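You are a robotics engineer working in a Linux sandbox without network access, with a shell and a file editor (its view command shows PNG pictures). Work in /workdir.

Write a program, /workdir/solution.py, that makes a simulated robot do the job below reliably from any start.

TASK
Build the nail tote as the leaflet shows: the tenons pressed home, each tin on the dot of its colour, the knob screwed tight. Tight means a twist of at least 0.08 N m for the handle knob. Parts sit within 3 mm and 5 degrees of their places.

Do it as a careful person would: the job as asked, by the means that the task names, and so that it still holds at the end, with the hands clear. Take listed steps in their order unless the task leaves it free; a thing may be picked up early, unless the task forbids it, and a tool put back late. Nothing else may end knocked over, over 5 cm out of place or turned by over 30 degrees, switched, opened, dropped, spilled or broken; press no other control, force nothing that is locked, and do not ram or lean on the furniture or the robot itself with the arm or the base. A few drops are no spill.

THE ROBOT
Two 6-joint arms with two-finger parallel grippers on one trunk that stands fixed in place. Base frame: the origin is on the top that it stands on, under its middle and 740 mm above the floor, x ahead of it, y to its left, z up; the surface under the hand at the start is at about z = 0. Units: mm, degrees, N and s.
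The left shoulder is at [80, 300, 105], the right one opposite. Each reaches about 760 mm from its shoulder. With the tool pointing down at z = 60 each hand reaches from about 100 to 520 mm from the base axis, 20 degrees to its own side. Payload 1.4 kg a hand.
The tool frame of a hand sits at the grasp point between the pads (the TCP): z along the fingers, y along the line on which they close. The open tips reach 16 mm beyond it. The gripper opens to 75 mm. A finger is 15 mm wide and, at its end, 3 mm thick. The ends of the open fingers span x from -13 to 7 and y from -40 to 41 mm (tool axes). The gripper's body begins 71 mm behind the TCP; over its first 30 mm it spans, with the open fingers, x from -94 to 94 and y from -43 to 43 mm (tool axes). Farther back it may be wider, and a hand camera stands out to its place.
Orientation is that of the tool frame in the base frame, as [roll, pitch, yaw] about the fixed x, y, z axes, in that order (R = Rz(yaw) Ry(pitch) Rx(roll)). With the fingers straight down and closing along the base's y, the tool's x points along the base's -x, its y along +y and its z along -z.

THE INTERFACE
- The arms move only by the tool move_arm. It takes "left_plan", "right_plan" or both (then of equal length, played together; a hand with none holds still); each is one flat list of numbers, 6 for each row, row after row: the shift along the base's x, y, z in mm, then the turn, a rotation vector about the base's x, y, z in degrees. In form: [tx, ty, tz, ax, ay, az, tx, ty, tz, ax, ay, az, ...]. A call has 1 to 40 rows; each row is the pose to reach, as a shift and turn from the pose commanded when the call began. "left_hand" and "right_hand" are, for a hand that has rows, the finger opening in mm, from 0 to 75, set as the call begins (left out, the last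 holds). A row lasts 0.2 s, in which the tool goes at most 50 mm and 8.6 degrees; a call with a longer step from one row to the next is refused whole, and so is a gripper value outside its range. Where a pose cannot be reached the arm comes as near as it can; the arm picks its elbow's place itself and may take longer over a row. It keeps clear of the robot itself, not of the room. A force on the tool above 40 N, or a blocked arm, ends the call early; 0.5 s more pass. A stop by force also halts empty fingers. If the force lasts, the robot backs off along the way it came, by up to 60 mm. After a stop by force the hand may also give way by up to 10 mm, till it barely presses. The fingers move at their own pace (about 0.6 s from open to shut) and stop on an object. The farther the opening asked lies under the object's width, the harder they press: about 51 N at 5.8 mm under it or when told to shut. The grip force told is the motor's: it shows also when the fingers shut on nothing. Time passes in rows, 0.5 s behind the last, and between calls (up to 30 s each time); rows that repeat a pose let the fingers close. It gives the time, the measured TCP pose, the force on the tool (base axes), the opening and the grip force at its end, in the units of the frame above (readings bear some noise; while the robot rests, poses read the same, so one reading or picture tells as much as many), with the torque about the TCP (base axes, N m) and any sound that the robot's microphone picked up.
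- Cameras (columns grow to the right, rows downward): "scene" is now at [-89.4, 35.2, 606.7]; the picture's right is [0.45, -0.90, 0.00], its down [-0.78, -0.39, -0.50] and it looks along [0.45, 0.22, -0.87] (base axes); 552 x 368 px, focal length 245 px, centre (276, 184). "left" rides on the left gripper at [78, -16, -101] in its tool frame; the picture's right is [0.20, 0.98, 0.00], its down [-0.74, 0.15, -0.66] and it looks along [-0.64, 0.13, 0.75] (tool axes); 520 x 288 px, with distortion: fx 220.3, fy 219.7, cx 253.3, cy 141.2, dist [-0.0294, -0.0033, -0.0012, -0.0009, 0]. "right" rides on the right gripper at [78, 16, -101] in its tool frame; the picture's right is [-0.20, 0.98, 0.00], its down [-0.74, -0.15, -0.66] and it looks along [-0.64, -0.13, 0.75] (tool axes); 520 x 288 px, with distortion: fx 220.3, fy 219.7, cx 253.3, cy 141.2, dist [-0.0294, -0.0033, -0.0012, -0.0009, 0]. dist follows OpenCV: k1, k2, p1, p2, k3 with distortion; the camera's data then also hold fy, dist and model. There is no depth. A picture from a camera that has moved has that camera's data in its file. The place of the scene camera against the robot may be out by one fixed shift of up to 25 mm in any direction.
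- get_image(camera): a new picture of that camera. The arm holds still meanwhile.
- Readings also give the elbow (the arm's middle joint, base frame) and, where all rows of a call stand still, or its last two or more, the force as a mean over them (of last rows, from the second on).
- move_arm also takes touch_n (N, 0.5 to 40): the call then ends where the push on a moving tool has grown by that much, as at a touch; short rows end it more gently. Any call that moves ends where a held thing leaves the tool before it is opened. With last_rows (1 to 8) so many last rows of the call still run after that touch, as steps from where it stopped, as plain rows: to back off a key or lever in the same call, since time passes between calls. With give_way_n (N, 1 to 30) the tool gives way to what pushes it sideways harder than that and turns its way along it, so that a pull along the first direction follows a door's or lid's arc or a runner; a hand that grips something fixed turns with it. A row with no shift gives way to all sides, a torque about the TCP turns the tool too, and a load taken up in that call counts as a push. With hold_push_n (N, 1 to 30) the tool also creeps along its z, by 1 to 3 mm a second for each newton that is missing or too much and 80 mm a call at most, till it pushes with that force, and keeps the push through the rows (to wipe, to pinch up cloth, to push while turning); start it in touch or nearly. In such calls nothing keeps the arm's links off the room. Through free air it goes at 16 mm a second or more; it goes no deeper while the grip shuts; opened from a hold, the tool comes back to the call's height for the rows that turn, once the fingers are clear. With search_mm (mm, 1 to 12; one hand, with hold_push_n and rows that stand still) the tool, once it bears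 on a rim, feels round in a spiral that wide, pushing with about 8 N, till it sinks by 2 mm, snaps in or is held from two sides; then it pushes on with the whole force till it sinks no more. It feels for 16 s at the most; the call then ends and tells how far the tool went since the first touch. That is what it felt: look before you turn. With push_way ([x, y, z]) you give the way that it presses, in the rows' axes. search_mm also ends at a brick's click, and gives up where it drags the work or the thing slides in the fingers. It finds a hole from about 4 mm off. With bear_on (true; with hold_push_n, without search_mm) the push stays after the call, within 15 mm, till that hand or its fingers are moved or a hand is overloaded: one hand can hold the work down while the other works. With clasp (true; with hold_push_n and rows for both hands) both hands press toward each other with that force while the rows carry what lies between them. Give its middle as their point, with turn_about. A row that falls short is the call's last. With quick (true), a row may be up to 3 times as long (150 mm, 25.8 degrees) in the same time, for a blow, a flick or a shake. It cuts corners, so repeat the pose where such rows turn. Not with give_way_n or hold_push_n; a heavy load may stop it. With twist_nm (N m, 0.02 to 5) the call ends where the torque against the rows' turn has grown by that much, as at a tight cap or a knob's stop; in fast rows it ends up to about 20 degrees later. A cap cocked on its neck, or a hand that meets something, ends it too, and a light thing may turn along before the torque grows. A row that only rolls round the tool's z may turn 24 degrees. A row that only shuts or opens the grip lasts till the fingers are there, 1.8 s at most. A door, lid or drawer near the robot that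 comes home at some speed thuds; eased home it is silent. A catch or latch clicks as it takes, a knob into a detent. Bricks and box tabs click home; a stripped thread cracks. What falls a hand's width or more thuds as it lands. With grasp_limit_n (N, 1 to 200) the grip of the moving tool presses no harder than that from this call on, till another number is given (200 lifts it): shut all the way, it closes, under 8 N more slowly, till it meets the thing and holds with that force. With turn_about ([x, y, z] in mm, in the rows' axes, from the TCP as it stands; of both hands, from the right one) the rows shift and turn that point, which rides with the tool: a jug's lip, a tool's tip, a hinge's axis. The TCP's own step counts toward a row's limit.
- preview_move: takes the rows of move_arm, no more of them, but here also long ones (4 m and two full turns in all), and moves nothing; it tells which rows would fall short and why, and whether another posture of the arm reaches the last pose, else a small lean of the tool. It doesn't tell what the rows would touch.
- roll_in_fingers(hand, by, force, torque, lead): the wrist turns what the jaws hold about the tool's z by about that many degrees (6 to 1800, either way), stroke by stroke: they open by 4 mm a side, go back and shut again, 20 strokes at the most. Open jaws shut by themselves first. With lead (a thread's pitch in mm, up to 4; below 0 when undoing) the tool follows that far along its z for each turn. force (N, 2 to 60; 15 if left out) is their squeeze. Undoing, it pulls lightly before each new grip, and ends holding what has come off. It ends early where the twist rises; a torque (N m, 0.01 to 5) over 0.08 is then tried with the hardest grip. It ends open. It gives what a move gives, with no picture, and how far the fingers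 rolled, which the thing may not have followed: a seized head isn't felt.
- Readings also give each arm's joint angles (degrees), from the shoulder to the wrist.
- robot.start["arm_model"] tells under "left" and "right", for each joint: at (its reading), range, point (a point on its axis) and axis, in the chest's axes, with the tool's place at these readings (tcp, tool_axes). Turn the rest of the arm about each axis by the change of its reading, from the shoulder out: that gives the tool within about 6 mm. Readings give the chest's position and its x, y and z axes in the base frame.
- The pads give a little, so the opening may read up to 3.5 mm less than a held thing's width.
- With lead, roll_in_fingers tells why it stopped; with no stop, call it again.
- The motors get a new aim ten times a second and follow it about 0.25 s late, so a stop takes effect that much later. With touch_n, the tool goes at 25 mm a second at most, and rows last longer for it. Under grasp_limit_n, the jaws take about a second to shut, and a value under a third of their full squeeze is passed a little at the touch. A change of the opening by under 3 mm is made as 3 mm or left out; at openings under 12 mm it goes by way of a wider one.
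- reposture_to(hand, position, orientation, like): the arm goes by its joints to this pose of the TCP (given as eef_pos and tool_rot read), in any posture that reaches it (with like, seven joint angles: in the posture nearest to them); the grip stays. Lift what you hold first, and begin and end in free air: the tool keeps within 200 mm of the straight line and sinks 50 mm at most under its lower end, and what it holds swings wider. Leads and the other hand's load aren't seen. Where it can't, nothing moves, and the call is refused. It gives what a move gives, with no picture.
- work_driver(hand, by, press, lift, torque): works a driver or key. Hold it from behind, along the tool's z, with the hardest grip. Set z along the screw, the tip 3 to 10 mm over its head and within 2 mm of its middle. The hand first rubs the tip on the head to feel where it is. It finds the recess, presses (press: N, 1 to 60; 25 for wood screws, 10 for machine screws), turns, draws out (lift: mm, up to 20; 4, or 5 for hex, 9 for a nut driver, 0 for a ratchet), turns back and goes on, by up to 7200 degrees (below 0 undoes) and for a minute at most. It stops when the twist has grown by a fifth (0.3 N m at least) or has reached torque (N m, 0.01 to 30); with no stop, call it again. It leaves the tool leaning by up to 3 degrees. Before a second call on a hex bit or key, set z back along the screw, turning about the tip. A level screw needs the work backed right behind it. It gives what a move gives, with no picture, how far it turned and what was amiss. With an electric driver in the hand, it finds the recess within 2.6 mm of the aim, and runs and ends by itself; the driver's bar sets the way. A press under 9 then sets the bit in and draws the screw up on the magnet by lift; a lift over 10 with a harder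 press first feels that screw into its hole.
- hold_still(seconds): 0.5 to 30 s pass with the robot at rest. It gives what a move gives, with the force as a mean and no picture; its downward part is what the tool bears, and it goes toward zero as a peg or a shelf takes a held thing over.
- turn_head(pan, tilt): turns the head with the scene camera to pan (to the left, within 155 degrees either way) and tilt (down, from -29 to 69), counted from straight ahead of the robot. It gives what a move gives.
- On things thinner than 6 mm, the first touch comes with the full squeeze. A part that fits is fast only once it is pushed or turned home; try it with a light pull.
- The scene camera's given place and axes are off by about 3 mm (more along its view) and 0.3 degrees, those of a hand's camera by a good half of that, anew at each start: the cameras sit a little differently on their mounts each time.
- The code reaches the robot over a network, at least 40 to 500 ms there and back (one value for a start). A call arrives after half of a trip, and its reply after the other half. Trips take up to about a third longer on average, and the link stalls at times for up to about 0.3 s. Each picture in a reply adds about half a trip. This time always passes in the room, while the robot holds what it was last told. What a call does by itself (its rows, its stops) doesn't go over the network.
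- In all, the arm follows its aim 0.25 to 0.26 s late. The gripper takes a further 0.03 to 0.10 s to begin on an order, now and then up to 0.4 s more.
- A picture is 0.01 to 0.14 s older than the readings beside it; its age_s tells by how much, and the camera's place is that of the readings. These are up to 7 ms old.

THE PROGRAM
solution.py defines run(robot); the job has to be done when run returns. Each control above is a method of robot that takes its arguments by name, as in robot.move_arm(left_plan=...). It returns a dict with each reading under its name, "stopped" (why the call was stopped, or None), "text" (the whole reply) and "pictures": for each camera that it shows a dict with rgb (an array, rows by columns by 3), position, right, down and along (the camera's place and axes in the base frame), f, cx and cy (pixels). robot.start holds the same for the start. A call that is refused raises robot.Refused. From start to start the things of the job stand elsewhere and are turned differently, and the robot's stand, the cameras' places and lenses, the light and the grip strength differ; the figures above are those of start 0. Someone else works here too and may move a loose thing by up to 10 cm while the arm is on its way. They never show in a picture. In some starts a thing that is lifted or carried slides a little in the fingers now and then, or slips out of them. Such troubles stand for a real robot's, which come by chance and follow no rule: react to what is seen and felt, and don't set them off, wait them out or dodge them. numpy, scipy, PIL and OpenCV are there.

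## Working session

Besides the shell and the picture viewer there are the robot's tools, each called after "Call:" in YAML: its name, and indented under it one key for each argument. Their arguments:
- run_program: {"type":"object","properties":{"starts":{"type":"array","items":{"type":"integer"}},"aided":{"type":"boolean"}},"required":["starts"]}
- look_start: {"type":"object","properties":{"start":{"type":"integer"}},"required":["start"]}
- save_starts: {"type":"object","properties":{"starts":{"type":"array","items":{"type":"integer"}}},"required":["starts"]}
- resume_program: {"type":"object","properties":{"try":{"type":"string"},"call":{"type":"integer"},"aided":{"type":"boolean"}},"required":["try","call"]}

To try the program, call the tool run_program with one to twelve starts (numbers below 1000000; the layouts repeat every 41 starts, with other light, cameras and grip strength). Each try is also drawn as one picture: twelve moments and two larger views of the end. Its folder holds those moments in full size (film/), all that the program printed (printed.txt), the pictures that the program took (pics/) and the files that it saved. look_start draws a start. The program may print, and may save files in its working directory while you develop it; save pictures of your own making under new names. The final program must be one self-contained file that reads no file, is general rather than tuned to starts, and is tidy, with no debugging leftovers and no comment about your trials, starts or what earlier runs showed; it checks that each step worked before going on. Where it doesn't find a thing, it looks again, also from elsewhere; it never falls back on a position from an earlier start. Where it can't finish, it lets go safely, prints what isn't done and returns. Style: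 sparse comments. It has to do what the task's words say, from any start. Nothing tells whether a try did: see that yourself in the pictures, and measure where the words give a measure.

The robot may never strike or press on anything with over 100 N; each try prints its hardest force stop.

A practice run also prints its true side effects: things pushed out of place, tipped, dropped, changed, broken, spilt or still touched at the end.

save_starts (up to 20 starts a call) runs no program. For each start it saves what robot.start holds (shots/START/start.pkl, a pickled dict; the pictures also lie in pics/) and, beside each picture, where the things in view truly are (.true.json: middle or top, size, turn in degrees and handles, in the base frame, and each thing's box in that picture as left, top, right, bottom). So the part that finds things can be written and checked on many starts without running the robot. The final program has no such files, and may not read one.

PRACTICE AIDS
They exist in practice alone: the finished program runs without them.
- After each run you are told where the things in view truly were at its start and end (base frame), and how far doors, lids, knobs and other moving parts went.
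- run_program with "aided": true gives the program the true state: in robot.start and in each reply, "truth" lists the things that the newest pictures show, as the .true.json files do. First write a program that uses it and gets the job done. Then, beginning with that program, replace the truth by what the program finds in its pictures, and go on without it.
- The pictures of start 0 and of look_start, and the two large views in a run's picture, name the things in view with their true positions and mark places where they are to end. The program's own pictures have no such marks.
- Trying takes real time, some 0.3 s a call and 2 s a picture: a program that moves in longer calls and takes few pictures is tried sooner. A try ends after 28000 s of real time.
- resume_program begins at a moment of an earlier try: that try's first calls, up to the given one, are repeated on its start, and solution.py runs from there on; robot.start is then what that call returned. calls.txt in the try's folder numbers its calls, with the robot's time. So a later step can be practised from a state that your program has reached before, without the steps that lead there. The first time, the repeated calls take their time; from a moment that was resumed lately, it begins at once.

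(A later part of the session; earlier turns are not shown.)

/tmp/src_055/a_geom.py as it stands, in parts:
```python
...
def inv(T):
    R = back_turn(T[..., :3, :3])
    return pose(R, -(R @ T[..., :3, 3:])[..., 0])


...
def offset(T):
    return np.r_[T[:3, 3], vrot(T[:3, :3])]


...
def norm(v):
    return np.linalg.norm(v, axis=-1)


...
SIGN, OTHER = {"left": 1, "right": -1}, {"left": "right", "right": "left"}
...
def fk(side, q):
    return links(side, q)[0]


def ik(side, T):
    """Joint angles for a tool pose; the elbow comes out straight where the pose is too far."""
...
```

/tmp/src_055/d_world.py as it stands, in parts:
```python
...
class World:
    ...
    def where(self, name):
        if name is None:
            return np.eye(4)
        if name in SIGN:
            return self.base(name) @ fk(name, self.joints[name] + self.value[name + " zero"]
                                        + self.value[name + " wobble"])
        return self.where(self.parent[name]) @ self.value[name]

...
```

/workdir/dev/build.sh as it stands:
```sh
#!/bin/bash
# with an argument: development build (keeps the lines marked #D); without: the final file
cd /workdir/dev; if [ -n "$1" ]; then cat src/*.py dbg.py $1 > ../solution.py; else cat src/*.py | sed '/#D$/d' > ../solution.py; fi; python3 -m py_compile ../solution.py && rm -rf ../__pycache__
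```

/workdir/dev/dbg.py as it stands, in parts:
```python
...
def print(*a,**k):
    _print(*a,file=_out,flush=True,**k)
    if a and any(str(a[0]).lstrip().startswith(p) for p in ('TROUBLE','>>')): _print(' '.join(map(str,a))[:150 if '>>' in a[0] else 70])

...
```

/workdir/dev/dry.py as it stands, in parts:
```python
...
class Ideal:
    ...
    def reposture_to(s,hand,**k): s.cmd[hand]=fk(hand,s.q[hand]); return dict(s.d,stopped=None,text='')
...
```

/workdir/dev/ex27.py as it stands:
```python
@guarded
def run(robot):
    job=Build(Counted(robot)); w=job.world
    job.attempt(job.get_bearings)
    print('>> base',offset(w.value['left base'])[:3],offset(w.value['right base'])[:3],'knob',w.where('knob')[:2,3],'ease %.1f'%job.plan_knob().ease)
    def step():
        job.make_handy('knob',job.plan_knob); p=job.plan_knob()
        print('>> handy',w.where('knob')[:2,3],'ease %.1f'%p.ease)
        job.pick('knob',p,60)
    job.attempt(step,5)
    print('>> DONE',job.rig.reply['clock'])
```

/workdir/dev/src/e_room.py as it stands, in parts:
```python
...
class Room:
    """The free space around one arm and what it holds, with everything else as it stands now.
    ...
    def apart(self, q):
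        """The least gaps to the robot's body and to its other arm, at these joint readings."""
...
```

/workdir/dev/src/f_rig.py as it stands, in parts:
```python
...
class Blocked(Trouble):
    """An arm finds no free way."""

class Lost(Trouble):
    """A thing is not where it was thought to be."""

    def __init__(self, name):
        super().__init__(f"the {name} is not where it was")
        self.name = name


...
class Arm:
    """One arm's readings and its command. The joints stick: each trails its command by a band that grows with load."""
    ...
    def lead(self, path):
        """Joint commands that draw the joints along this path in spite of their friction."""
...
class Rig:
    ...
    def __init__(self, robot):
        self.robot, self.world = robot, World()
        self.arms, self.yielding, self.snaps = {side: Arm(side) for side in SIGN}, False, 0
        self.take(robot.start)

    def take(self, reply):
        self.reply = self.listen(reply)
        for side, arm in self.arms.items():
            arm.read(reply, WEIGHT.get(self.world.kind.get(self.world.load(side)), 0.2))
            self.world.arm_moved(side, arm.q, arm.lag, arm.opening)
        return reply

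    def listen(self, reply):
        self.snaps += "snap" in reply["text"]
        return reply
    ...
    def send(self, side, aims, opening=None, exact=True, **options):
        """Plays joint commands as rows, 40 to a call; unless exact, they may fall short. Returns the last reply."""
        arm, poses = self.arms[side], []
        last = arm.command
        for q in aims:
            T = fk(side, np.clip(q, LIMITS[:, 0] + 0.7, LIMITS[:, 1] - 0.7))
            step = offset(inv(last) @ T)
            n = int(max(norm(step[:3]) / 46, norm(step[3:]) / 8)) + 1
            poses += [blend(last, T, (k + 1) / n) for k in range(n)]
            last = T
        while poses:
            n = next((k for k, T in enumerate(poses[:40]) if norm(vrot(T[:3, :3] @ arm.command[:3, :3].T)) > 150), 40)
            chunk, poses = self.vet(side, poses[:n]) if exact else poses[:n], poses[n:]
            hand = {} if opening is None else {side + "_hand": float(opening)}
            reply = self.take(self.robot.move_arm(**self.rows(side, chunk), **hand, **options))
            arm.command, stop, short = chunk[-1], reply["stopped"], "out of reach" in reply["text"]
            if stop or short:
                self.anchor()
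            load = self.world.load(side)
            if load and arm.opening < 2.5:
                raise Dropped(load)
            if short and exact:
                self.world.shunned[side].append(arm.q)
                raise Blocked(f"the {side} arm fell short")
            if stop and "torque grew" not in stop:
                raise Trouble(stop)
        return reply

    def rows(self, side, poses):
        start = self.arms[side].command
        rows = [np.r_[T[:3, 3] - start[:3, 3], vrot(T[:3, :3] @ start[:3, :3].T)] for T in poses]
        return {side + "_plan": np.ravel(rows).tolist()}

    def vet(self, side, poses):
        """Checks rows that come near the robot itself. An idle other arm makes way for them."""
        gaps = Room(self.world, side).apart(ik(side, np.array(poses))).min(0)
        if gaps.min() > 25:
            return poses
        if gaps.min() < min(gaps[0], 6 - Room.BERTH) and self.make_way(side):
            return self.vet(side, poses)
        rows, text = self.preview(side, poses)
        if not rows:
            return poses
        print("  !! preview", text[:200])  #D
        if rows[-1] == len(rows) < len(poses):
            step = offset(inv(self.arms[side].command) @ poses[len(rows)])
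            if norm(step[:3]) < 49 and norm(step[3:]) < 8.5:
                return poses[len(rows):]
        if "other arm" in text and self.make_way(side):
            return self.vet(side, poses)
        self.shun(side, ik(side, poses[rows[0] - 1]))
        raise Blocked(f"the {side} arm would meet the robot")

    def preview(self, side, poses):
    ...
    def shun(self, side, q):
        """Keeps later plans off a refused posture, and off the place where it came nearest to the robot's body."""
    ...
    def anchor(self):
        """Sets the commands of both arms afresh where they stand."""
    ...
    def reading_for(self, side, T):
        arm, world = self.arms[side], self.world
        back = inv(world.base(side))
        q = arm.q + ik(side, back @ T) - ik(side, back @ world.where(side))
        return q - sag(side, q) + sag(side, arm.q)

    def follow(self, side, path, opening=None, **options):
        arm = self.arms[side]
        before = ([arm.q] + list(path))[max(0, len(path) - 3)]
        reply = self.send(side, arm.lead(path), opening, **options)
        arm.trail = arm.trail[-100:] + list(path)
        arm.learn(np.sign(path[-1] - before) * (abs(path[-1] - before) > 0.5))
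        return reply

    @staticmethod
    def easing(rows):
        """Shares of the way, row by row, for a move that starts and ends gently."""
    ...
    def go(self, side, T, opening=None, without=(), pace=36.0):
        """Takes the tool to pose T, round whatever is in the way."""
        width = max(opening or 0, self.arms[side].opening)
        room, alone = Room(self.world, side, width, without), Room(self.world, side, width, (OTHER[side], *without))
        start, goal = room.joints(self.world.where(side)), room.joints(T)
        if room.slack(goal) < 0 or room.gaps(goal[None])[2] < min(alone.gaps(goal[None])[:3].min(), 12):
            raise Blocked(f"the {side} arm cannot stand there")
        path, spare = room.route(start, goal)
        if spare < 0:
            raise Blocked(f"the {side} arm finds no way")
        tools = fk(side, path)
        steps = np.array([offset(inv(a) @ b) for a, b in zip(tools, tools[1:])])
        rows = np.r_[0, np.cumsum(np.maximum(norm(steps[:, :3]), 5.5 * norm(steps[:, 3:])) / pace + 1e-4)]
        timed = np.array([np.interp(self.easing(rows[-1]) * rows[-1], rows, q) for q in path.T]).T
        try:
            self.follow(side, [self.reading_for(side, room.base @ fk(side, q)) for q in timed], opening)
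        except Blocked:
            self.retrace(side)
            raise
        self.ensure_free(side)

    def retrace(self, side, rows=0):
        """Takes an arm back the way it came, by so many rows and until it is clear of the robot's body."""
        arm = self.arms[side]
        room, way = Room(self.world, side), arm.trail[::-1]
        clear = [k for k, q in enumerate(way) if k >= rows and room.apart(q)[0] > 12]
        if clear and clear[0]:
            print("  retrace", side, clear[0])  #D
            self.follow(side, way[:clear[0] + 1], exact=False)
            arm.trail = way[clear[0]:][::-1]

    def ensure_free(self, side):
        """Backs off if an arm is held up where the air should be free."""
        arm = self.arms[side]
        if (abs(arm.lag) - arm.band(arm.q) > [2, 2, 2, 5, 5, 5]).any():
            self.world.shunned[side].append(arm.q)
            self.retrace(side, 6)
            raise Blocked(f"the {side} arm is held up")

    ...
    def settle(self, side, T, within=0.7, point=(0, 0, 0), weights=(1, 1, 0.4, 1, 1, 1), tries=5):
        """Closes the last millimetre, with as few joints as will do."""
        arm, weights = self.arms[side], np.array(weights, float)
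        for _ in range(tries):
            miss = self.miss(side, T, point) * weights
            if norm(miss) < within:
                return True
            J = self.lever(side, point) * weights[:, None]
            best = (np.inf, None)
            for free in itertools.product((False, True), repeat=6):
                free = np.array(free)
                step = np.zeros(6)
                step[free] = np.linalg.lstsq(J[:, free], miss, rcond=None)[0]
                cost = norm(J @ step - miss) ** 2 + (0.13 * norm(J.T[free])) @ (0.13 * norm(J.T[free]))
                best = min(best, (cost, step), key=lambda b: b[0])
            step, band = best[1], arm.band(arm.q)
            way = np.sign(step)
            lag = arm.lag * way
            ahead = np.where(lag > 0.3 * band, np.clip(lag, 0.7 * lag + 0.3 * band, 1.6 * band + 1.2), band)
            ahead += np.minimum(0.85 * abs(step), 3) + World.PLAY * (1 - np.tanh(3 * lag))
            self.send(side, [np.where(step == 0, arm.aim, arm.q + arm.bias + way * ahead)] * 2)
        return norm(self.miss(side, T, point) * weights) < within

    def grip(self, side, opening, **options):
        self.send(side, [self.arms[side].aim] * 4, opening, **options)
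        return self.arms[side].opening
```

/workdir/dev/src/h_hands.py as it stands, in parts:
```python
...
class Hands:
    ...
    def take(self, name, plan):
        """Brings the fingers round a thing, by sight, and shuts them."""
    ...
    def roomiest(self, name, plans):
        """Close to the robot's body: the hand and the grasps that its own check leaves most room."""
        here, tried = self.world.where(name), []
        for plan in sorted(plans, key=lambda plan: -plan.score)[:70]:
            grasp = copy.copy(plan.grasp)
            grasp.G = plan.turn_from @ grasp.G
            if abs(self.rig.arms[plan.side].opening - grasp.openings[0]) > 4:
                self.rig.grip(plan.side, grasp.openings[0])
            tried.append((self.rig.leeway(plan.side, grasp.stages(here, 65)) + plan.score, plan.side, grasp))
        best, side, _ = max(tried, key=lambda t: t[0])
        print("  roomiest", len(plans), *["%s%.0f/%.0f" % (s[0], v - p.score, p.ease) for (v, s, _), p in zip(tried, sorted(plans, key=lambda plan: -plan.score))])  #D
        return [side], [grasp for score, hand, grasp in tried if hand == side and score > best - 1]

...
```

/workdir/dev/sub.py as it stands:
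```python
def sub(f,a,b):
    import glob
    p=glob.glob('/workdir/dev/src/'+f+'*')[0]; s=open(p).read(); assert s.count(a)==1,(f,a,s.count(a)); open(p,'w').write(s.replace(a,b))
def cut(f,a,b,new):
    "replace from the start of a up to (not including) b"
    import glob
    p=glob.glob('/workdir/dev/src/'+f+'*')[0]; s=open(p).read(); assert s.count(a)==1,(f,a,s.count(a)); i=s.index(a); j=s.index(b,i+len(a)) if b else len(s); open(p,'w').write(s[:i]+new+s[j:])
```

```bash
cd /workdir; for s in 189 66 230; do echo "=== $s"; grep -v '^  grip\|^  see\|^  File\|^    ' runs/058_start$s/log.txt | cut -c1-330 | head -24; done; cat runs/058_start66/calls.txt | tail -12 | cut -c1-250
```

```text
=== 189
>> base [-14.1  12.4  -0.4] [15.2  5.3  0.5] knob [ 43.3 179.6] ease 4.8
  roomiest 36 r-3/5 r-3/5 r3/6 r-3/3 r-3/4 r-3/4 r-3/4 r0/5 r3/3 r-3/2 r0/5 r3/4 r-3/3 r-3/3 r-3/4 r-3/3 r0/3 r-3/4 r-3/4 r-3/3 r-3/3 r-3/4 r3/4 r-3/2 r-3/2 r-3/3 r3/4 r-3/3 r-3/1 r-3/3 r0/3 r-3/1 r-3/2 r-3/1 r-3/1 r-3/1
  aside knob right 5.5 [ -2.9  -5.   19.1 -76.4 132.3  20.5] [ 240. -140.    0.    0.    0.    0.]
  !! preview right hand would fall short: row 1, 2 (row 1: the arm would meet the robot's body; short by 11.0 mm and 1.0 degrees; no clear posture reaches the last pose from here; it does with the tool turned by [
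  TROUBLE the right arm would meet the robot 25 [('step', 2944), ('make_handy', 2135), ('move_aside', 2120), ('pick', 2033)]
  !! preview right hand would fall short: row 2, 3, 4, 5, 6, 7, 8, 9, 10, 11, 12, 13, 14, 15, 16, 17, 18, 19, 20, 21, 22, 23, 24, 25, 26, 27, 28, 29, 30, 31, 32, 33, 34, 35, 36, 37, 38 (row 2: the arm would meet t
  retrace right 11
  !! t=76  ["right hand : row 1 (row 1: the arm would meet the robot's body; short by 16.0 mm and 3.0 degrees)"]
  TROUBLE the right arm would meet the robot 25 [('recover', 2726), ('free_hands', 2721), ('park', 1846), ('go', 1209)]
  !! preview right hand would fall short: row 1, 2, 3, 4, 5, 6, 7, 8, 9, 10, 11, 12, 13, 14, 15, 16, 17, 18, 19, 20, 21, 22, 23, 24, 25, 26, 27, 28, 29, 30, 31, 32, 33, 34, 35, 36, 37, 38, 39, 40 (row 1: the arm w
  TROUBLE the right arm would meet the robot 25 [('recover', 2726), ('free_hands', 2721), ('park', 1846), ('go', 1209)]
  !! preview right hand would fall short: row 1, 2, 3, 4, 5, 6, 7, 8, 9, 10, 11, 12, 13, 14, 15, 16, 17, 18, 19, 20, 21, 22, 23, 24, 25, 26, 27, 28, 29, 30, 31, 32, 33, 34, 35, 36, 37, 38, 39, 40 (row 1: the arm w
  TROUBLE the right arm would meet the robot 25 [('recover', 2726), ('free_hands', 2721), ('park', 1846), ('go', 1209)]
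  !! preview right hand would fall short: row 1, 2, 3, 4, 5, 6, 7, 8, 9, 10, 11, 12, 13, 14, 15, 16, 17, 18, 19, 20, 21, 22, 23, 24, 25, 26, 27, 28, 29, 30, 31, 32, 33, 34, 35, 36, 37, 38, 39, 40 (row 1: the arm w
  TROUBLE the right arm would meet the robot 25 [('recover', 2726), ('free_hands', 2721), ('park', 1846), ('go', 1209)]
Traceback (most recent call last):
<run_path>.Blocked: the right arm would meet the robot

=== 66
>> base [-24.2  -3.5  -0.4] [ 1.  -9.5 -0.1] knob [ 32.4 163.2] ease 5.0
  roomiest 38 r-3/5 r-3/5 r3/6 r-3/3 r-3/4 r-3/4 r-3/4 r0/5 r-3/3 r3/3 r0/5 r3/4 r-3/3 r-3/3 r-3/4 r-3/3 r0/4 r3/3 r-3/1 r-3/4 r-3/3 r-3/3 r0/5 r-3/4 r-3/1 r-3/2 r-3/2 r-3/1 r-3/3 r3/4 r-3/3 r-3/1 r0/3 r-3/1 r-3/3 r0/2 r-3/1 r-3/1
  aside knob right 5.7 [ -2.9  -5.   19.1 -76.4 132.3  20.5] [ 240. -160.    0.    0.    0.  -15.]
  !! t=78  ["right hand : row 1 (row 1: the arm would meet the robot's body; short by 3.0 mm and 1.0 degrees)"]
  TROUBLE the right arm fell short 25 [('step', 2944), ('make_handy', 2135), ('move_aside', 2120), ('pick', 2033)]
  !! preview right hand would fall short: row 1 (row 1: the arm would meet the robot's body; short by 8.0 mm and 1.0 degrees; another posture of the arm reaches the last pose)
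  retrace right 10
  !! t=82  ["right hand : row 1 (row 1: the arm would meet the robot's body; short by 9.0 mm and 0.0 degrees)"]
  TROUBLE the right arm would meet the robot 25 [('recover', 2726), ('free_hands', 2721), ('park', 1846), ('go', 1209)]
  roomiest 24 r-3/5 r-3/5 r0/5 r-3/4 r-3/4 r-3/2 r-3/2 r-3/4 r-3/3 r-3/2 r-3/1 r-3/2 r-3/2 r-3/3 r-3/2 r-3/3 r-3/1 r-3/1 r0/3 r-3/1 r-3/2 r-3/2 r0/2 r-3/2
  aside knob right 5.0 [  1.3   0.8  19.  173.9  46.6   0. ] [ 240. -160.    0.    0.    0. -165.]
  !! preview right hand would fall short: row 19, 20 (row 19: the arm would meet the robot's body; short by 5.0 mm and 1.0 degrees; no clear posture reaches the last pose from here; it does with the tool turned by
  TROUBLE the right arm cannot stand there 26 [('step', 2944), ('make_handy', 2135), ('move_aside', 2120), ('pick', 2033)]
  roomiest 13 r-3/3 r-3/1 r0/2 r-3/2 r-3/2 r-3/3 r-3/1 r-3/1 r-3/3 r-3/2 r-3/2 r0/2 r-3/2
  aside knob right 1.8 [ -4.1  -4.1  19.1 -58.  140.   15.5] [ 240. -160.    0.    0.    0.    0.]
  !! preview right hand would fall short: row 2, 3, 4, 5 (row 2: the arm would meet the robot's body; short by 9.0 mm and 1.0 degrees; no clear posture reaches the last pose from here; it does with the tool turned
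  TROUBLE the right arm would meet the robot 29 [('step', 2944), ('make_handy', 2135), ('move_aside', 2120), ('pick', 2033)]
  roomiest 9 r-3/2 r-3/2 r-3/1 r-3/1 r-3/3 r-3/2 r-3/2 r0/2 r-3/2
  aside knob right 1.9 [ -2.2  -5.4  19.1 -85.3 127.6  22.8] [ 240. -160.    0.    0.    0.  -30.]
  !! preview right hand would fall short: row 3, 4, 5 (row 3: the arm would meet the robot's body; short by 4.0 mm and 0.0 degrees; no clear posture reaches the last pose from here; it does with the tool turned by
  TROUBLE the right arm would meet the robot 32 [('step', 2944), ('make_handy', 2135), ('move_aside', 2120), ('pick', 2033)]
Traceback (most recent call last):
<run_path>.Blocked: the right arm would meet the robot

=== 230
>> base [-33.3  -0.2  -0.4] [-10.2  -6.8   0. ] knob [ 20.4 165.5] ease 4.9
  roomiest 42 r-3/5 r-3/5 r3/6 r-3/3 r-3/4 r-3/4 r-3/4 r0/5 r-3/2 r3/3 r0/5 r3/4 r-3/3 r-3/3 r-3/4 r-3/3 r0/3 r-3/4 r-3/4 r-3/2 r-3/1 r-3/3 r-3/3 r-3/5 r3/5 r-3/2 r-3/1 r-3/2 r-3/3 r3/4 r-3/3 r-3/1 l-3/1 r-3/1 r-3/3 r0/3 r0/2 r-3/1 r-3/1 r-3/1 r-3/1 r-3/1
  aside knob right 5.8 [ -2.9  -5.   19.1 -76.4 132.3  20.5] [ 240. -160.    0.    0.    0.  -30.]
  !! preview right hand would fall short: row 1, 2 (row 1: the arm would meet the robot's body; short by 11.0 mm and 1.0 degrees; another posture of the arm reaches the last pose)
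  TROUBLE the right arm would meet the robot 25 [('step', 2944), ('make_handy', 2135), ('move_aside', 2120), ('pick', 2033)]
  !! preview right hand would fall short: row 2, 3, 4, 5, 6, 7, 8, 9, 10, 11, 12, 13, 14, 15, 16, 17, 18, 19, 20, 21, 22, 23, 24, 25, 26, 27, 28, 29, 30, 31, 32, 33, 34, 35, 36, 37, 38, 39, 40 (row 2: the arm woul
  retrace right 12
  !! t=83  ["right hand : row 2 (row 2: the arm would meet the robot's body; short by 6.0 mm and 1.0 degrees)"]
  TROUBLE the right arm would meet the robot 25 [('recover', 2726), ('free_hands', 2721), ('park', 1846), ('go', 1209)]
  roomiest 26 r-3/5 r-3/5 r3/5 r-3/4 r-3/4 r-3/2 r3/5 r-3/2 r0/4 r-3/3 r-3/2 r-3/1 r-3/2 r0/3 r-3/1 r-3/3 r-3/2 r-3/1 r-3/1 r0/3 r3/3 r-3/1 r0/2 r-3/2 r3/2 r-3/1
  aside knob right 4.7 [ -4.1  -4.1  19.1 -58.  140.   15.5] [ 240. -160.    0.    0.    0.  -15.]
  !! preview right hand would fall short: row 2, 3, 4, 5 (row 2: the arm would meet the robot's body; short by 5.0 mm and 0.0 degrees; no clear posture reaches the last pose from here; it does with the tool turned
  TROUBLE the right arm would meet the robot 28 [('step', 2944), ('make_handy', 2135), ('move_aside', 2120), ('pick', 2033)]
  roomiest 8 r-3/1 r-3/2 r0/1 r-3/1 r-3/2 r0/2 r3/2 r-3/1
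  aside knob right 1.4 [  1.3   0.8  19.  173.9  46.6   0. ] [ 240. -160.    0.    0.   -0.  180.]
  !! t=138  ["right hand : row 18 (row 18: the arm would meet the robot's body; short by 13.0 mm and 3.0 degrees)"]
  TROUBLE the right arm cannot stand there 29 [('step', 2944), ('make_handy', 2135), ('move_aside', 2120), ('pick', 2033)]
  roomiest 6 r0/1 r-3/1 r-3/2 r0/2 r3/2 r-3/1
  aside knob right 1.9 [ -1.7  -6.   22.4 -69.9 125.3  41.2] [ 240. -160.    0.    0.    0.  -15.]
  !! preview right hand would fall short: row 3, 4, 5, 6 (row 3: the arm would meet the robot's body; short by 6.0 mm and 0.0 degrees; no clear posture reaches the last pose from here)
  TROUBLE the right arm would meet the robot 32 [('step', 2944), ('make_handy', 2135), ('move_aside', 2120), ('pick', 2033)]
Traceback (most recent call last):
<run_path>.Blocked: the right arm would meet the robot

172 149.4 s move_arm
173 149.4 s get_image
174 149.9 s preview_move
175 151.3 s move_arm
176 151.3 s get_image
177 151.6 s preview_move
178 152.6 s move_arm
179 152.6 s preview_move
180 153.6 s move_arm
181 153.7 s preview_move
182 154.6 s move_arm
183 154.7 s preview_move
```

```bash
cd /workdir/dev; cat dbg.py; cat q61.py | head -40; cat q77.py | head -40
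```

```text
# ---- development helpers
import pickle, time
np.set_printoptions(precision=1,suppress=True,linewidth=200)
NPIC=[0]; NERR=[0]; SNAP=[True]; VERB=[False]
def notes(r): return [l for l in r['text'].split('\n') if l and not l.startswith(('left_','right_','chest','head','clock','left joints','right joints'))]
def snap(w,v,names,tag=''):
    k=2; im=cv2.resize(v.rgb,None,fx=k,fy=k,interpolation=cv2.INTER_CUBIC)
    for o in w.outlines(v,names).values():
        for u in v.pixel(o.points): cv2.circle(im,(int((u[0]+.5)*k),int((u[1]+.5)*k)),0,(0,255,255),-1)
    cv2.imwrite('o%03d_%s.jpg'%(NPIC[0],v.camera[0]),(im if v.camera=='scene' else im[::-1,::-1])[...,::-1],[1,90])
_observe=World.observe
def observe(self,view,names,*a,**k):
    NPIC[0]+=1
    pickle.dump((self.__dict__,{n:v for n,v in view.__dict__.items() if n not in ('image','slopes','rgb','free')},cv2.imencode('.png',np.dstack([view.rgb,view.free]))[1],list(names),a),open('s%03d.pkl'%NPIC[0],'wb'))
    r=_observe(self,view,names,*a,**k); print('  see',NPIC[0],view.camera[0],' '.join('%s %.2f'%(n.replace(' ',''),v) for n,v in r.items()))
    if SNAP[0]: snap(self,view,names)
    return r
World.observe=observe
_take=Rig.take
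def take(self,reply):
    if reply.get('stopped') or ('heard' in reply['text'] and 'heard: snap' not in reply['text']) or 'reach' in reply['text'] or 'short' in reply['text']: 
        NERR[0]+=1; print('  !! t=%.0f'%reply['clock'],reply.get('stopped') or '',[n.replace('out of reach, approached as far as the arm can','')[:160] for n in notes(reply)])
        if NERR[0]>40: raise SystemError
    return _take(self,reply)
Rig.take=take
def from_truth(w,truth,sig=1.5):
    for t in truth:
        n=t['name']; c=np.array(t['centre']); s=[sig,sig,.1,.1,.1,sig]
        if n=='tote floor': w.put('floor',pose(Rz(t['yaw']),c+[0,0,7]),s,kind='floor')
        elif n=='long divider':
            w.put('racks',shift(c[0],c[1],0),[sig,sig,.1,.05,.05,.3])
            for m,T in RACKED.items(): w.put(m,T,[1,.7,.3,1.5,.1,.4],'racks',m.split()[0])
        elif n.endswith('tin'): w.put(n.split()[0],pose(p=c-[0,0,29]),s,kind='tin')
        elif n=='handle knob': w.put('knob',pose(p=c-[0,0,11]),s,kind='knob')
def calib(job):
    w=job.world; c=w.where('floor')[:3,3]
    for s,views in (('left',((-40,10,230),(0,30,200))),('right',((75,35,260),(45,20,220)))):
        for yaw,tilt,d in views:
            job.watch(s,[c],yaw,tilt,d); job.look(s,*w.kind)
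        job.park(s)
def begin(robot):
    job=Job(robot); rig,w=job.rig,job.world; from_truth(w,robot.start['truth'])
    for s in SIGN:
        w.observe_fingers(rig.view(s,robot.start['pictures'][s],False)); rig.anchor(s)
    return job,rig,w
import sys,atexit
_out=open('log.txt','w'); _print=print
def print(*a,**k):
    _print(*a,file=_out,flush=True,**k)
    if a and any(str(a[0]).lstrip().startswith(p) for p in ('TROUBLE','>>')): _print(' '.join(map(str,a))[:150 if '>>' in a[0] else 70])

import traceback
def guarded(f):
    def run(robot):
        try: f(robot)
        except Exception as e:
            print(traceback.format_exc()); _print('CRASH',repr(e)[:100],[ (t.name,t.lineno) for t in traceback.extract_tb(e.__traceback__)][-4:])
    return run
import glob
CALLS=[0]
class Counted:
    def __init__(s,r): s.r=r; s.start=r.start; s.Refused=r.Refused
    def __getattr__(s,k):
        f=getattr(s.r,k)
        def g(*a,**kw):
            CALLS[0]+=1; r=f(*a,**kw)
            if k=='get_image' and r.get('truth'):
                TRUTH[0]=r['truth']
                for t in r['truth']:
                    if t['name'] not in ('tote side','tote end','cross divider'): LAST[t['name']]=t
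            return r
        return g
def ck(job,tag):
    print('== CK',tag,'call',CALLS[0],'pic',NPIC[0],'t',job.rig.reply['clock'])
    extra={k:v for k,v in job.__dict__.items() if k not in ('rig','world','view','plans','backdrop') and not callable(v)}
    if job.backdrop: extra['bd']=({k:v for k,v in job.backdrop[0].__dict__.items() if k not in ('image','slopes')},job.backdrop[1])
    extra['plans']={s:dict(p.__dict__,next=None,grasp=p.grasp.__dict__) for s,p in job.plans.items()}
    pickle.dump((job.world.__dict__,{s:a.__dict__ for s,a in job.rig.arms.items()},CALLS[0],extra),open('ck_%s.pkl'%tag.replace(' ',''),'wb'))
def restore(robot,run,tag):
    job=Build(Counted(robot)); d,arms,CALLS[0],extra=pickle.load(open(glob.glob('/workdir/runs/%s*/ck_%s.pkl'%(run,tag))[0],'rb'))
    job.world.__dict__.update(d); job.__dict__.update({k:v for k,v in extra.items() if k!='plans'})
    if 'bd' in extra: v=View.__new__(View); v.__dict__.update(extra['bd'][0]); job.backdrop=v,extra['bd'][1]
    for s,p in extra.get('plans',{}).items():
        g=Grasp.__new__(Grasp); g.__dict__.update(p['grasp']); job.plans[s]=Plan(0); job.plans[s].__dict__.update(p,grasp=g)
    for s in arms: job.rig.arms[s].__dict__.update({k:v for k,v in arms[s].items() if k!='band'})
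    return job,job.rig,job.world
_send=Rig.send; _fr=open('fric.pkl','wb')
def send(self,side,aims,*a,**k):
    arm=self.arms[side]; q0=arm.q.copy(); st=(arm.friction.copy(),arm.bias.copy(),arm.aim); r=_send(self,side,aims,*a,**k)
    pickle.dump((side,q0,np.array(aims),arm.aim,arm.q,st,self.world.load(side),sys._getframe(1).f_code.co_name,sys._getframe(2).f_code.co_name,arm.force),_fr); _fr.flush(); return r
Rig.send=send
_grip=Rig.grip
def grip(self,side,opening,**k):
    r=_grip(self,side,opening,**k); print('  grip',side,opening,r,self.reply[side+'_grip_force']); 
    if VERB[0]: self.view(side)
    return r
Rig.grip=grip

TRUTH=[[]]; LAST={}
def check(job,tag):
    if 'handle knob' in LAST and 'tote end' in [t['name'] for t in TRUTH[0]]:
        w=job.world; k=np.array(LAST['handle knob']['centre']); e=min((np.array(t['centre']) for t in TRUTH[0] if t['name']=='tote end'),key=lambda c:norm(c-k))
        R=w.where('floor')[:3,:3]; est=apply(w.where('knob'),[0,0,11])-apply(w.where('end 1'),[0,0,71])
        print('  check',tag,NPIC[0],(est-(k-e))@R)
def verdict(job):
    job.rig.view('scene'); T=TRUTH[0]; F=[t for t in T if t['name']=='tote floor']
    if not F: return
    c=np.array(F[0]['centre']); R=job.world.where('floor')[:3,:3]; out=[]
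    for t in T:
        p=(np.array(t['centre'])-c)@R-[0,0,7]; n=t['name']
        if n.endswith('tin'): e=p-[*DOTS[n.split()[0]],29]
        elif n=='handle rod': e=p-[0,0,130]
        elif n=='handle knob': e=p-[114,0,130]
        elif n=='long divider': e=p-[0,0,20]
        elif n=='tote side': e=abs(p)-[0,58,20]
        elif n=='tote end': e=abs(p)-[96,0,71]
        elif n=='cross divider': e=abs(p)-[31,0,14]
        else: continue
        out.append('%s %.1f'%(n.split()[0 if n[0] not in 'ht' else 1][:3],norm(e)))
    print('>> verdict',' '.join(out))

def truth_of(job,name):
    key={'cross':'cross divider','end':'tote end','side':'tote side','long':'long divider','rod':'handle rod','knob':'handle knob','floor':'tote floor'}.get(name.split()[0],name+' nail tin')
    c=[t for t in TRUTH[0] if t['name']==key] or ([LAST[key]] if key in LAST else [])
    w=job.world; C=SHAPES[w.kind[name]].points; m=apply(w.where(name),(C.min(0)+C.max(0))/2)
    return m,(min(c,key=lambda t:norm(t['centre']-m)) if c else None)
def report(job,name):
    m,t=truth_of(job,name); T=job.world.where(name)
    print('>> found',name,m,'tilt %.0f'%np.degrees(np.arccos(np.clip(T[2,2],-1,1))),'t %.0f'%job.rig.reply['clock'],*((np.array(t['centre'])-m,t['tilt']) if t else ()))
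_hunt=Hands.hunt; _add=Search.add; HP=[]
def add(self,view,*a): HP.append(NPIC[0]); return _add(self,view,*a)
Search.add=add
def hunt(self,name,near,seeds):
    HP.clear()
    try: return _hunt(self,name,near,seeds)
    finally:
        m,t=truth_of(self,name)
        if t and HP: pickle.dump((name,near,list(HP),t['centre'],t['tilt']),open('h%03d.pkl'%HP[0],'wb'))
Hands.hunt=hunt
from dry import *
def state(run,k):
    j,w=dry(0); j.park('left'); j.park('right'); r=replay(run,k)[0]
    for n in r.index:
        if 'wobble' not in n: w.put(n,r.value[n],[1]*6,r.parent[n],r.kind.get(n))
    j.park('left'); j.park('right'); j.backdrop=True; LOG.clear()
    return j,w
if __name__=='__main__':
  for run,k,name in (('054_start52',145,'red'),('054_start66',219,'knob')):
    j,w=state(run,k); here=w.where(name); print(offset(here),offset(w.value['left base']),offset(w.value['right base']))
    for side in SIGN:
        U=j.usable(name,side,all_grasps(w.kind[name]),here,TURNS,65); U.sort(key=lambda p:-p.ease)
        print(side,len(U),[('%.1f c%.1f tilt%.0f'%(p.ease,p.grasp.cost,np.degrees(np.arccos(-p.grasp.G[2,2]))*np.sign(-p.grasp.G[2,0]))) for p in U[:6]])
        rf=j.grasp_room(name,side,50); res=[]
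        for g in all_grasps(w.kind[name]):
            Q=rf.joints(np.array(g.stages(here@TURNS,65)))
            for i in range(24):
                G=rf.gaps(Q[:,i],True).min(1); s=3*rf.slack(Q[:,i]).min()-3
                res.append((min(s,G[0],2.7+.45*G[1],G[2],2*G[3]),s,*G,np.degrees(np.arccos(-g.G[2,2]))*np.sign(-g.G[2,0]),i*15))
        print(np.array(sorted(res,reverse=True)[:5]).round(1))
    t0=time.time(); j.make_handy(name,(lambda:j.plan_tin(name)) if name!='knob' else j.plan_knob); print(LOG,time.time()-t0)
from q61 import *
for run,k,name in (('054_start52',145,'red'),('054_start66',219,'knob'),('056_start97',22,'knob')):
    j,w=state(run,k); t0=time.time()
    j.make_handy(name,(lambda:j.plan_tin(name)) if name!='knob' else j.plan_knob); print([l[:300] for l in LOG if l!='preview'],time.time()-t0)
```

```bash
cd /workdir/dev; sed -n 95,199p src/a_geom.py; grep -n "knob" src/b_shapes.py src/d_world.py; cat ex28.py; cat q76.py
```

```text
def heading(v):
    return np.degrees(np.arctan2(v[..., 1], v[..., 0]))


def blend(A, B, t):
    turn = rotv(t * vrot(B[:3, :3] @ A[:3, :3].T))
    return pose(turn @ A[:3, :3], A[:3, 3] + t * (B[:3, 3] - A[:3, 3]))


def down(yaw=0.0, tilt=0.0):
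    """Fingers down, the camera looking toward yaw; tilt swings the fingers that way."""
    return Rz(yaw) @ Ry(-tilt) @ np.diag([-1.0, 1.0, -1.0])


# ---------------------------------------------------------------- arm kinematics

SIGN, OTHER = {"left": 1, "right": -1}, {"left": "right", "right": "left"}
UPPER_ARM, FOREARM, FOREARM_BEND, WRIST = 264.0, 252.2, 13.78, 74.0
HAND = np.array([44.0, 0.0, 165.7])
LIMITS = np.array([[-148, 173], [-88, 118], [24, 175], [-88, 88], [2, 178], [-118, 118]], float)
# Balls (x, y, z, radius) that fill the mast and, as each arm meets them, both shoulders.
MAST = [[-4, 0, 25, 52], [1, 0, 70, 36], [-4, 0, 110, 24], [-9, 0, 150, 19], [-17, 0, 190, 17], [-28, 0, 230, 17],
        [-38, 0, 270, 17], [-48, 0, 315, 18], [-58, 0, 360, 20], [-66, 0, 420, 30], [-80, 0, 500, 57], [-90, 0, 600, 87]]
BODY = {side: np.array(MAST + [[60, 300 * s, 108, 61], [60, -300 * s, 95, 42]], float) for side, s in SIGN.items()}


def mount_gaps(P):
    """How far these points are from the boxes that the robot keeps clear round the mounts of its arms."""
    out = np.stack([abs(P[..., 0] - 59.5) - 34, abs(abs(P[..., 1]) - 300) - 109, P[..., 2] - 61])
    return np.sqrt(np.square(np.maximum(out, 0)).sum(0)) + np.minimum(out.max(0), 0)


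def arm_base(side):
    return np.array([60.0, 300.0 * SIGN[side], 105.0])


def links(side, q):
    """The tool's pose, and the places of shoulder, elbow and both wrist joints."""
    s, q = SIGN[side], np.moveaxis(q, -1, 0)
    A = Rz(-s * q[0])
    shoulder = arm_base(side) + A[..., 0] * 20
    elbow = shoulder + (A @ Ry(q[1]))[..., 2] * UPPER_ARM
    wrist = elbow + (A @ Ry(q[1] + q[2] - FOREARM_BEND))[..., 2] * FOREARM
    B = A @ Ry(q[1] + q[2] + q[3])
    knuckle = wrist + B[..., 2] * WRIST
    R = B @ Rx(-s * (q[4] - 90)) @ Rz(-s * q[5])
    return pose(R, knuckle + R @ HAND), (shoulder, elbow, wrist, knuckle)


def fk(side, q):
    return links(side, q)[0]


def ik(side, T):
    """Joint angles for a tool pose; the elbow comes out straight where the pose is too far."""
    s, R = SIGN[side], T[..., :3, :3]
    w = T[..., :3, 3] - R @ HAND - arm_base(side)
    swing = heading(w)
    R = Rz(-swing) @ R
    pitch = (heading(R[..., ::-2, 2]) + 60) % 360 - 60
    bend = np.degrees(np.arcsin(np.clip(-R[..., 1, 2], -1, 1)))
    u = np.stack([w[..., 2], norm(w[..., :2]) - 20], -1) - Ry(pitch)[..., ::-2, 2] * WRIST
    e = np.arccos(np.clip((norm(u) ** 2 - UPPER_ARM ** 2 - FOREARM ** 2) / (2 * UPPER_ARM * FOREARM), -1, 1))
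    q1 = heading(u) - np.degrees(np.arctan2(FOREARM * np.sin(e), UPPER_ARM + FOREARM * np.cos(e)))
    q2 = np.degrees(e) + FOREARM_BEND
    roll = heading((Rx(-bend) @ Ry(-pitch) @ R)[..., 0])
    return np.stack([-s * swing, q1, q2, pitch - q1 - q2, 90 - s * bend, -s * roll], -1)


def slack(q):
    """Degrees left to a joint limit, a straight elbow, a wrist over the arm's base or a camera at the upper arm."""
    pitches = np.radians(np.cumsum(q[..., 1:4], -1) - [0, FOREARM_BEND, 0])
    outreach = 20 + np.sin(pitches) @ [UPPER_ARM, FOREARM, WRIST]
    spare = np.minimum((q - LIMITS[:, 0]) * [1, 1, 0.4, 1, 1, 1], LIMITS[:, 1] - q).min(-1)
    folded = np.maximum(205 - q[..., 2] - q[..., 3], abs(q[..., 5]) - 24)
    return np.min([spare, (outreach - 90) / 5, folded], 0)


def jacobian(side, q):
    """Shift (mm) and turn (degrees) of the TCP, in base axes, for each degree of each joint."""
    T, (shoulder, elbow, wrist, knuckle) = links(side, q)
    s = SIGN[side]
    B = Rz(-s * q[0]) @ Ry(q[1] + q[2] + q[3])
    axes = np.array([[0, 0, -s], B[:, 1], B[:, 1], B[:, 1], -s * B[:, 0], -s * T[:3, 2]])
    points = np.array([arm_base(side), shoulder, elbow, wrist, knuckle, knuckle])
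    return np.vstack([np.radians(np.cross(axes, T[:3, 3] - points)).T, axes.T])


def burden(side, q):
    """The torque (N m) that the arm's own weight puts on each joint."""
    T, (shoulder, elbow, wrist, knuckle) = links(side, q)
    B = Rz(-SIGN[side] * q[0]) @ Ry(q[1] + q[2] + q[3])
    at = np.array([(shoulder + elbow) / 2, (elbow + wrist) / 2, (wrist + knuckle) / 2, knuckle + 60 * T[:3, 2]])
    weight = np.array([13.0, 10.0, 4.4, 10.0])
    joints = zip((shoulder, elbow, wrist, knuckle), (B[:, 1],) * 3 + (-SIGN[side] * B[:, 0],))
    torque = [weight[k:] @ (at[k:] - p) @ [a[1], -a[0], 0] / 1000 for k, (p, a) in enumerate(joints)]
    return np.r_[0, torque, 0]


def sag(side, q):
    return burden(side, q) * [0, 0.04, 0.05, 0.14, 0.12, 0]


src/b_shapes.py:131:# The tote's own frame lies in the middle of the floor's top face, with x toward the knob.
src/b_shapes.py:136:ROUND = (*DOTS, "knob")
src/b_shapes.py:148:    "knob": Lathe([(0, 0), (14, 0), (14, 12), (13.2, 15), (11.4, 17.6), (8.4, 19.9), (4.5, 21.4), (0, 22)]),
src/b_shapes.py:157:         "knob": [np.eye(4), pose(Ry(90), [-8, 0, 14]), pose(Rx(180), [0, 0, 22])],
@guarded
def run(robot):
    job=Build(Counted(robot)); w=job.world; rig=job.rig
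    job.attempt(job.get_bearings)
    for n in DOTS: w.put(n,NOWHERE,np.zeros(6))
    here=w.where('knob'); out=[]; C=[]
    for side in SIGN:
        room=job.grasp_room('knob',side,40)
        for tilt in (0,15,30,45,60,-15,-30,-45):
          for lean in (0,15,-15,30,-30):
            R=down(0,tilt)@Rx(lean); g=Grasp(R,UP*(overreach(tilt)+4+abs(lean)/4)-R@PADS,28,(6,6),30)
            st=np.array(g.stages(here@TURNS,65)); Q=room.joints(st)
            for i in range(24):
                G=room.gaps(Q[:,i],True).min(1); s=room.slack(Q[:,i]).min()
                if s>1 and G[1]>-9: C.append((G[1],side,tilt,lean,i*15,Q[:,i]-room.zero,s))
    C.sort(key=lambda c:-c[0]); print('>> n',len(C),[round(c[0],1) for c in C[:5]])
    for side in SIGN:
      rig.go(side,pose(down(-40*SIGN[side],10),[260,130*SIGN[side],160]),opening=40); rig.grip(side,40)
      for gap,sd,tilt,lean,yaw,Q,s in [c for c in C if c[1]==side][:260]:
        q0=rig.arms[side].aim; T=fk(side,Q[0]); qa=ik(side,raised(T,90))
        P=[fk(side,q0+(qa-q0)*t) for t in np.linspace(0,1,7)[1:]]+[fk(side,Q[k]) for k in (3,2,1,0)]
        P+=[shift(*(r*np.array(d)))@T for r in (4,8,12) for d in ((1,0,0),(0,1,0),(-1,0,0),(0,-1,0),(0,0,-1))]+[T]
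        try: r=robot.preview_move(**rig.rows(side,P))
        except robot.Refused as e: print('ref',str(e)[:100]); continue
        out.append((gap,side,tilt,lean,yaw,Q,s,ik(side,np.array(P)),r['text']))
      job.park(side)
    pickle.dump(out,open('prev.pkl','wb')); print('>>',len(out))
import lib,sys,pickle,re
from lib import *
np.set_printoptions(precision=0,suppress=True,linewidth=200)
def parts(side,q,op=40):
    pts,rad=Room.balls(side,np.eye(4),hand_balls(side,op),q); body=BODY[side]
    G=np.c_[norm(pts[:,None]-body[:,:3])-body[:,3],mount_gaps(pts)]-rad[:,None]
    nh=len(pts)-12
    def lab(i): return 'fin' if i<64 else 'body' if i<114 else 'motor' if i<116 else 'cam' if i<nh else 'L%d'%(i-nh)
    o=[]
    for nm,sl in (('mast',slice(0,12)),('own',slice(12,13)),('oth',slice(13,14)),('box',slice(14,15))):
        g=G[:,sl].min(1); o.append('%s %3.0f %-5s'%(nm,g.min(),lab(g.argmin())))
    return ' '.join(o)
if __name__=='__main__':
 for d in sys.argv[2:]:
  out=pickle.load(open('/workdir/runs/%s/prev.pkl'%d,'rb')); print(d); L=[]
  for gap,side,tilt,lean,yaw,Q,s,P,text in out:
    m=re.search(r"fall short: row ([\d, ]+)",text); rows=[int(r) for r in re.findall(r'\d+',m[1])] if m else []
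    st=''.join('X' if k+1 in rows else '.' for k in range(26))
    L.append((st[6:].count('X')-gap/100,'%s t%3d l%3d y%3d g%3.0f s%2.0f %s %s %s %s %s | %s'%(side[0],tilt,lean,yaw,gap,s,st[:6],st[6:10],st[10:15],st[15:20],st[20:25],parts(side,Q[0]))))
  for _,l in sorted(L)[:int(sys.argv[1])]: print(l)
```

```bash
cd /workdir/dev; cat > _e.py <<'EOF'
from sub import *
sub('f_','''class Lost(Trouble):''','''class Refusal(Blocked):
    """The robot keeps an arm from a posture."""

    def __init__(self, side, posture):
        super().__init__(f"the {side} arm would meet the robot")
        self.posture = posture


class Lost(Trouble):''')
sub('f_','''        self.arms, self.yielding, self.snaps = {side: Arm(side) for side in SIGN}, False, 0
''','''        self.arms, self.yielding, self.anchored, self.snaps = {side: Arm(side) for side in SIGN}, False, False, 0
''')
sub('f_','''            arm.command, stop, short = chunk[-1], reply["stopped"], "out of reach" in reply["text"]
            if stop or short:
                self.anchor()
''','''            arm.command, stop, short = chunk[-1], reply["stopped"], "out of reach" in reply["text"]
            if stop or short:
                self.anchor()
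            else:
                arm.trail = arm.trail[-100:] + list(chunk)
''')
sub('f_','''                self.world.shunned[side].append(arm.q)
                raise Blocked(f"the {side} arm fell short")
''','''                raise Refusal(side, arm.q)
''')
sub('f_','''        self.shun(side, ik(side, poses[rows[0] - 1]))
        raise Blocked(f"the {side} arm would meet the robot")
''','''        raise Refusal(side, ik(side, poses[rows[0] - 1]))
''')
sub('f_','''        for side, arm in self.arms.items():
            arm.command = arm.pose
            with contextlib.suppress(self.robot.Refused):
                self.take(self.robot.reposture_to(hand=side, position=list(self.reply[side + "_eef_pos"]),
                                                  orientation=list(self.reply[side + "_tool_rot"]),
                                                  like=list(self.reply[side + "_joint angles"])))
''','''        self.anchored = True
        for side, arm in self.arms.items():
            arm.command = arm.pose
            try:
                self.take(self.robot.reposture_to(hand=side, position=list(self.reply[side + "_eef_pos"]),
                                                  orientation=list(self.reply[side + "_tool_rot"]),
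                                                  like=list(self.reply[side + "_joint angles"])))
            except self.robot.Refused:
                print("  !! anchor refused", side)  #D
                self.anchored = False
''')
sub('f_','''        reply = self.send(side, arm.lead(path), opening, **options)
        arm.trail = arm.trail[-100:] + list(path)
''','''        try:
            reply = self.send(side, arm.lead(path), opening, **options)
        except Refusal as refusal:
            self.shun(side, refusal.posture)
            self.retrace(side)
            raise
''')
sub('f_','''        try:
            self.follow(side, [self.reading_for(side, room.base @ fk(side, q)) for q in timed], opening)
        except Blocked:
            self.retrace(side)
            raise
        self.ensure_free(side)
''','''        self.follow(side, [self.reading_for(side, room.base @ fk(side, q)) for q in timed], opening)
        if not self.anchored:
            self.anchor()
        self.ensure_free(side)
''')
cut('f_','    def retrace(self','    def ensure_free(','''    def retrace(self, side, rows=0):
        """Takes an arm back through its last commands, by so many rows and until it is clear of the robot's body."""
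        arm = self.arms[side]
        room, way = Room(self.world, side), arm.trail[::-1]
        clear = [k for k, T in enumerate(way) if k >= rows and room.apart(ik(side, T))[0] > 12]
        if clear and clear[0]:
            print("  retrace", side, clear[0])  #D
            self.send(side, [ik(side, T) for T in way[:clear[0] + 1]], exact=False)
            arm.trail = way[clear[0]:][::-1]

''')
sub('f_','''            self.send(side, [np.where(step == 0, arm.aim, arm.q + arm.bias + way * ahead)] * 2)
''','''            try:
                self.send(side, [np.where(step == 0, arm.aim, arm.q + arm.bias + way * ahead)] * 2)
            except Refusal:
                break
''')
sub('h_','''        for plan in sorted(plans, key=lambda plan: -plan.score)[:70]:
''','''        plans = sorted(sorted(plans, key=lambda plan: -plan.score)[:70], key=lambda plan: plan.grasp.openings)
        for plan in plans:
''')
sub('h_','''zip(tried, sorted(plans, key=lambda plan: -plan.score))''','''zip(tried, plans)''')
EOF
python3 _e.py; grep -n "trail\|\.lead(\|rig.send\|\.follow(" src/*.py; cat dry.py
```

```text
src/f_rig.py:32:    """One arm's readings and its command. The joints stick: each trails its command by a band that grows with load."""
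src/f_rig.py:37:        self.side, self.command, self.friction, self.trail = side, None, np.ones(6), []
src/f_rig.py:129:                arm.trail = arm.trail[-100:] + list(chunk)
src/f_rig.py:229:            reply = self.send(side, arm.lead(path), opening, **options)
src/f_rig.py:253:        return self.follow(side, path or [self.arms[side].q], opening, **options)
src/f_rig.py:269:        self.follow(side, [self.reading_for(side, room.base @ fk(side, q)) for q in timed], opening)
src/f_rig.py:277:        room, way = Room(self.world, side), arm.trail[::-1]
src/f_rig.py:282:            arm.trail = way[clear[0]:][::-1]
src/f_rig.py:309:        aims = self.arms[side].lead([self.reading_for(side, T) for T in poses])
src/j_handle.py:188:        return rig.send("right", [arm.aim] * 3 + arm.lead(path), opening, **options)
"""ideal robot, no vision: checks the flow and the planning"""
import q8,lib,sys,traceback
from q8 import *
from scipy.spatial.transform import Rotation as Rot
LOG=[]
lib.print=lambda *a,**k: LOG.append(' '.join(map(str,a))); lib.NPIC=[0]; lib.traceback=traceback; lib.gather=lib.report=lambda *a: None
class Ideal:
    class Refused(Exception): pass
    def __init__(s,job,start):
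        s.job=job; s.start=start; s.d=dict(start,stopped=None,text=''); s.cmd={k:job.rig.arms[k].pose for k in SIGN}; s.q={k:job.rig.arms[k].q for k in SIGN}; s.rows=0
    def move_arm(s,**kw):
        d=dict(s.d,text='snap' if sys._getframe(2).f_code.co_name=='press' else '',stopped='the torque grew' if 'twist_nm' in kw else None)
        for n in SIGN:
            if n+'_plan' in kw:
                rows=np.array(kw[n+'_plan']).reshape(-1,6); assert len(rows)<=40; arm=s.job.rig.arms[n]
                st=np.diff(np.r_[np.zeros((1,6)),rows][:,:3],axis=0); assert norm(st).max()<=50
                for r in rows:
                    T=pose(rotv(r[3:])@s.cmd[n][:3,:3],s.cmd[n][:3,3]+r[:3]); a=ik(n,T)-arm.bias; b=arm.band(s.q[n])/arm.friction; s.q[n]=np.clip(s.q[n],a-b,a+b)
                s.cmd[n]=T; T=fk(n,s.q[n]); d['clock']+=.2*len(rows)+.7
                d[n+'_eef_pos']=list(T[:3,3]); d[n+'_tool_rot']=list(Rot.from_matrix(T[:3,:3]).as_euler('xyz',degrees=True))
                if n+'_hand' in kw: d[n+'_gripper_width']=kw[n+'_hand'] or s.job.plans[n].grasp.width-1; d[n+'_grip_force']=0 if kw[n+'_hand'] else 50
        s.d=d; return d
    def reposture_to(s,hand,**k): s.cmd[hand]=fk(hand,s.q[hand]); return dict(s.d,stopped=None,text='')
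    def preview_move(s,**k): LOG.append('preview'); return dict(text='')
    def turn_head(s,**k): return s.d
def dry(n):
    j,w=layout(n,False); j.rig.robot=Ideal(j,j.rig.robot.start); j.view=None
    j.look=lambda cam,*loose: {k:1 for k in w.kind}
    j.look_both=lambda side: None
    return j,w
class S:
    def __init__(s,*a): pass
    def shows(s,n): return True
    def hidden(s,n): return False
lib.Survey=S
Build.knob_gap=lambda s: 8
if __name__=='__main__':
  for n in map(int,sys.argv[1:]):
    j,w=dry(n); LOG.clear(); t0=time.time()
    try:
        j.park('left'); j.park('right')
        for tag,step in list(j.steps())[1:]:
            LOG.append('== '+tag); j.attempt(step)
        j.park('left'); j.park('right')
    except Exception as e: print('   FAIL',tag,repr(e),[(t.name,t.lineno) for t in traceback.extract_tb(e.__traceback__)][-5:])
    print(n,'t=%.0f cpu %.0f'%(j.rig.reply['clock'],time.time()-t0),'picks',sum('pick' in l for l in LOG),'previews',LOG.count('preview'),*[l[:200] for l in LOG if 'TROUBLE' in l],flush=True)
```

```bash
cd /workdir/dev; cat > _e.py <<'EOF'
from sub import *
sub('f_','''                self.anchor()
            else:
                arm.trail = arm.trail[-100:] + list(chunk)
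''','''                self.anchor()
                chunk = chunk[:np.argmin([norm(offset(inv(T) @ arm.pose)) for T in chunk])]
            arm.trail = arm.trail[-100:] + chunk
''')
EOF
python3 _e.py; export OMP_NUM_THREADS=1; (timeout 500 python3 dry.py 25 15 3 & timeout 500 python3 dry.py 0 9 19; wait) | cut -c1-200; ./build.sh ex27.py
```

```text
25 t=915 cpu 18 picks 21 previews 161
0 t=913 cpu 19 picks 20 previews 84
9 t=912 cpu 17 picks 21 previews 37
15 t=943 cpu 20 picks 22 previews 115
19 t=820 cpu 14 picks 18 previews 46
3 t=775 cpu 15 picks 18 previews 27
```

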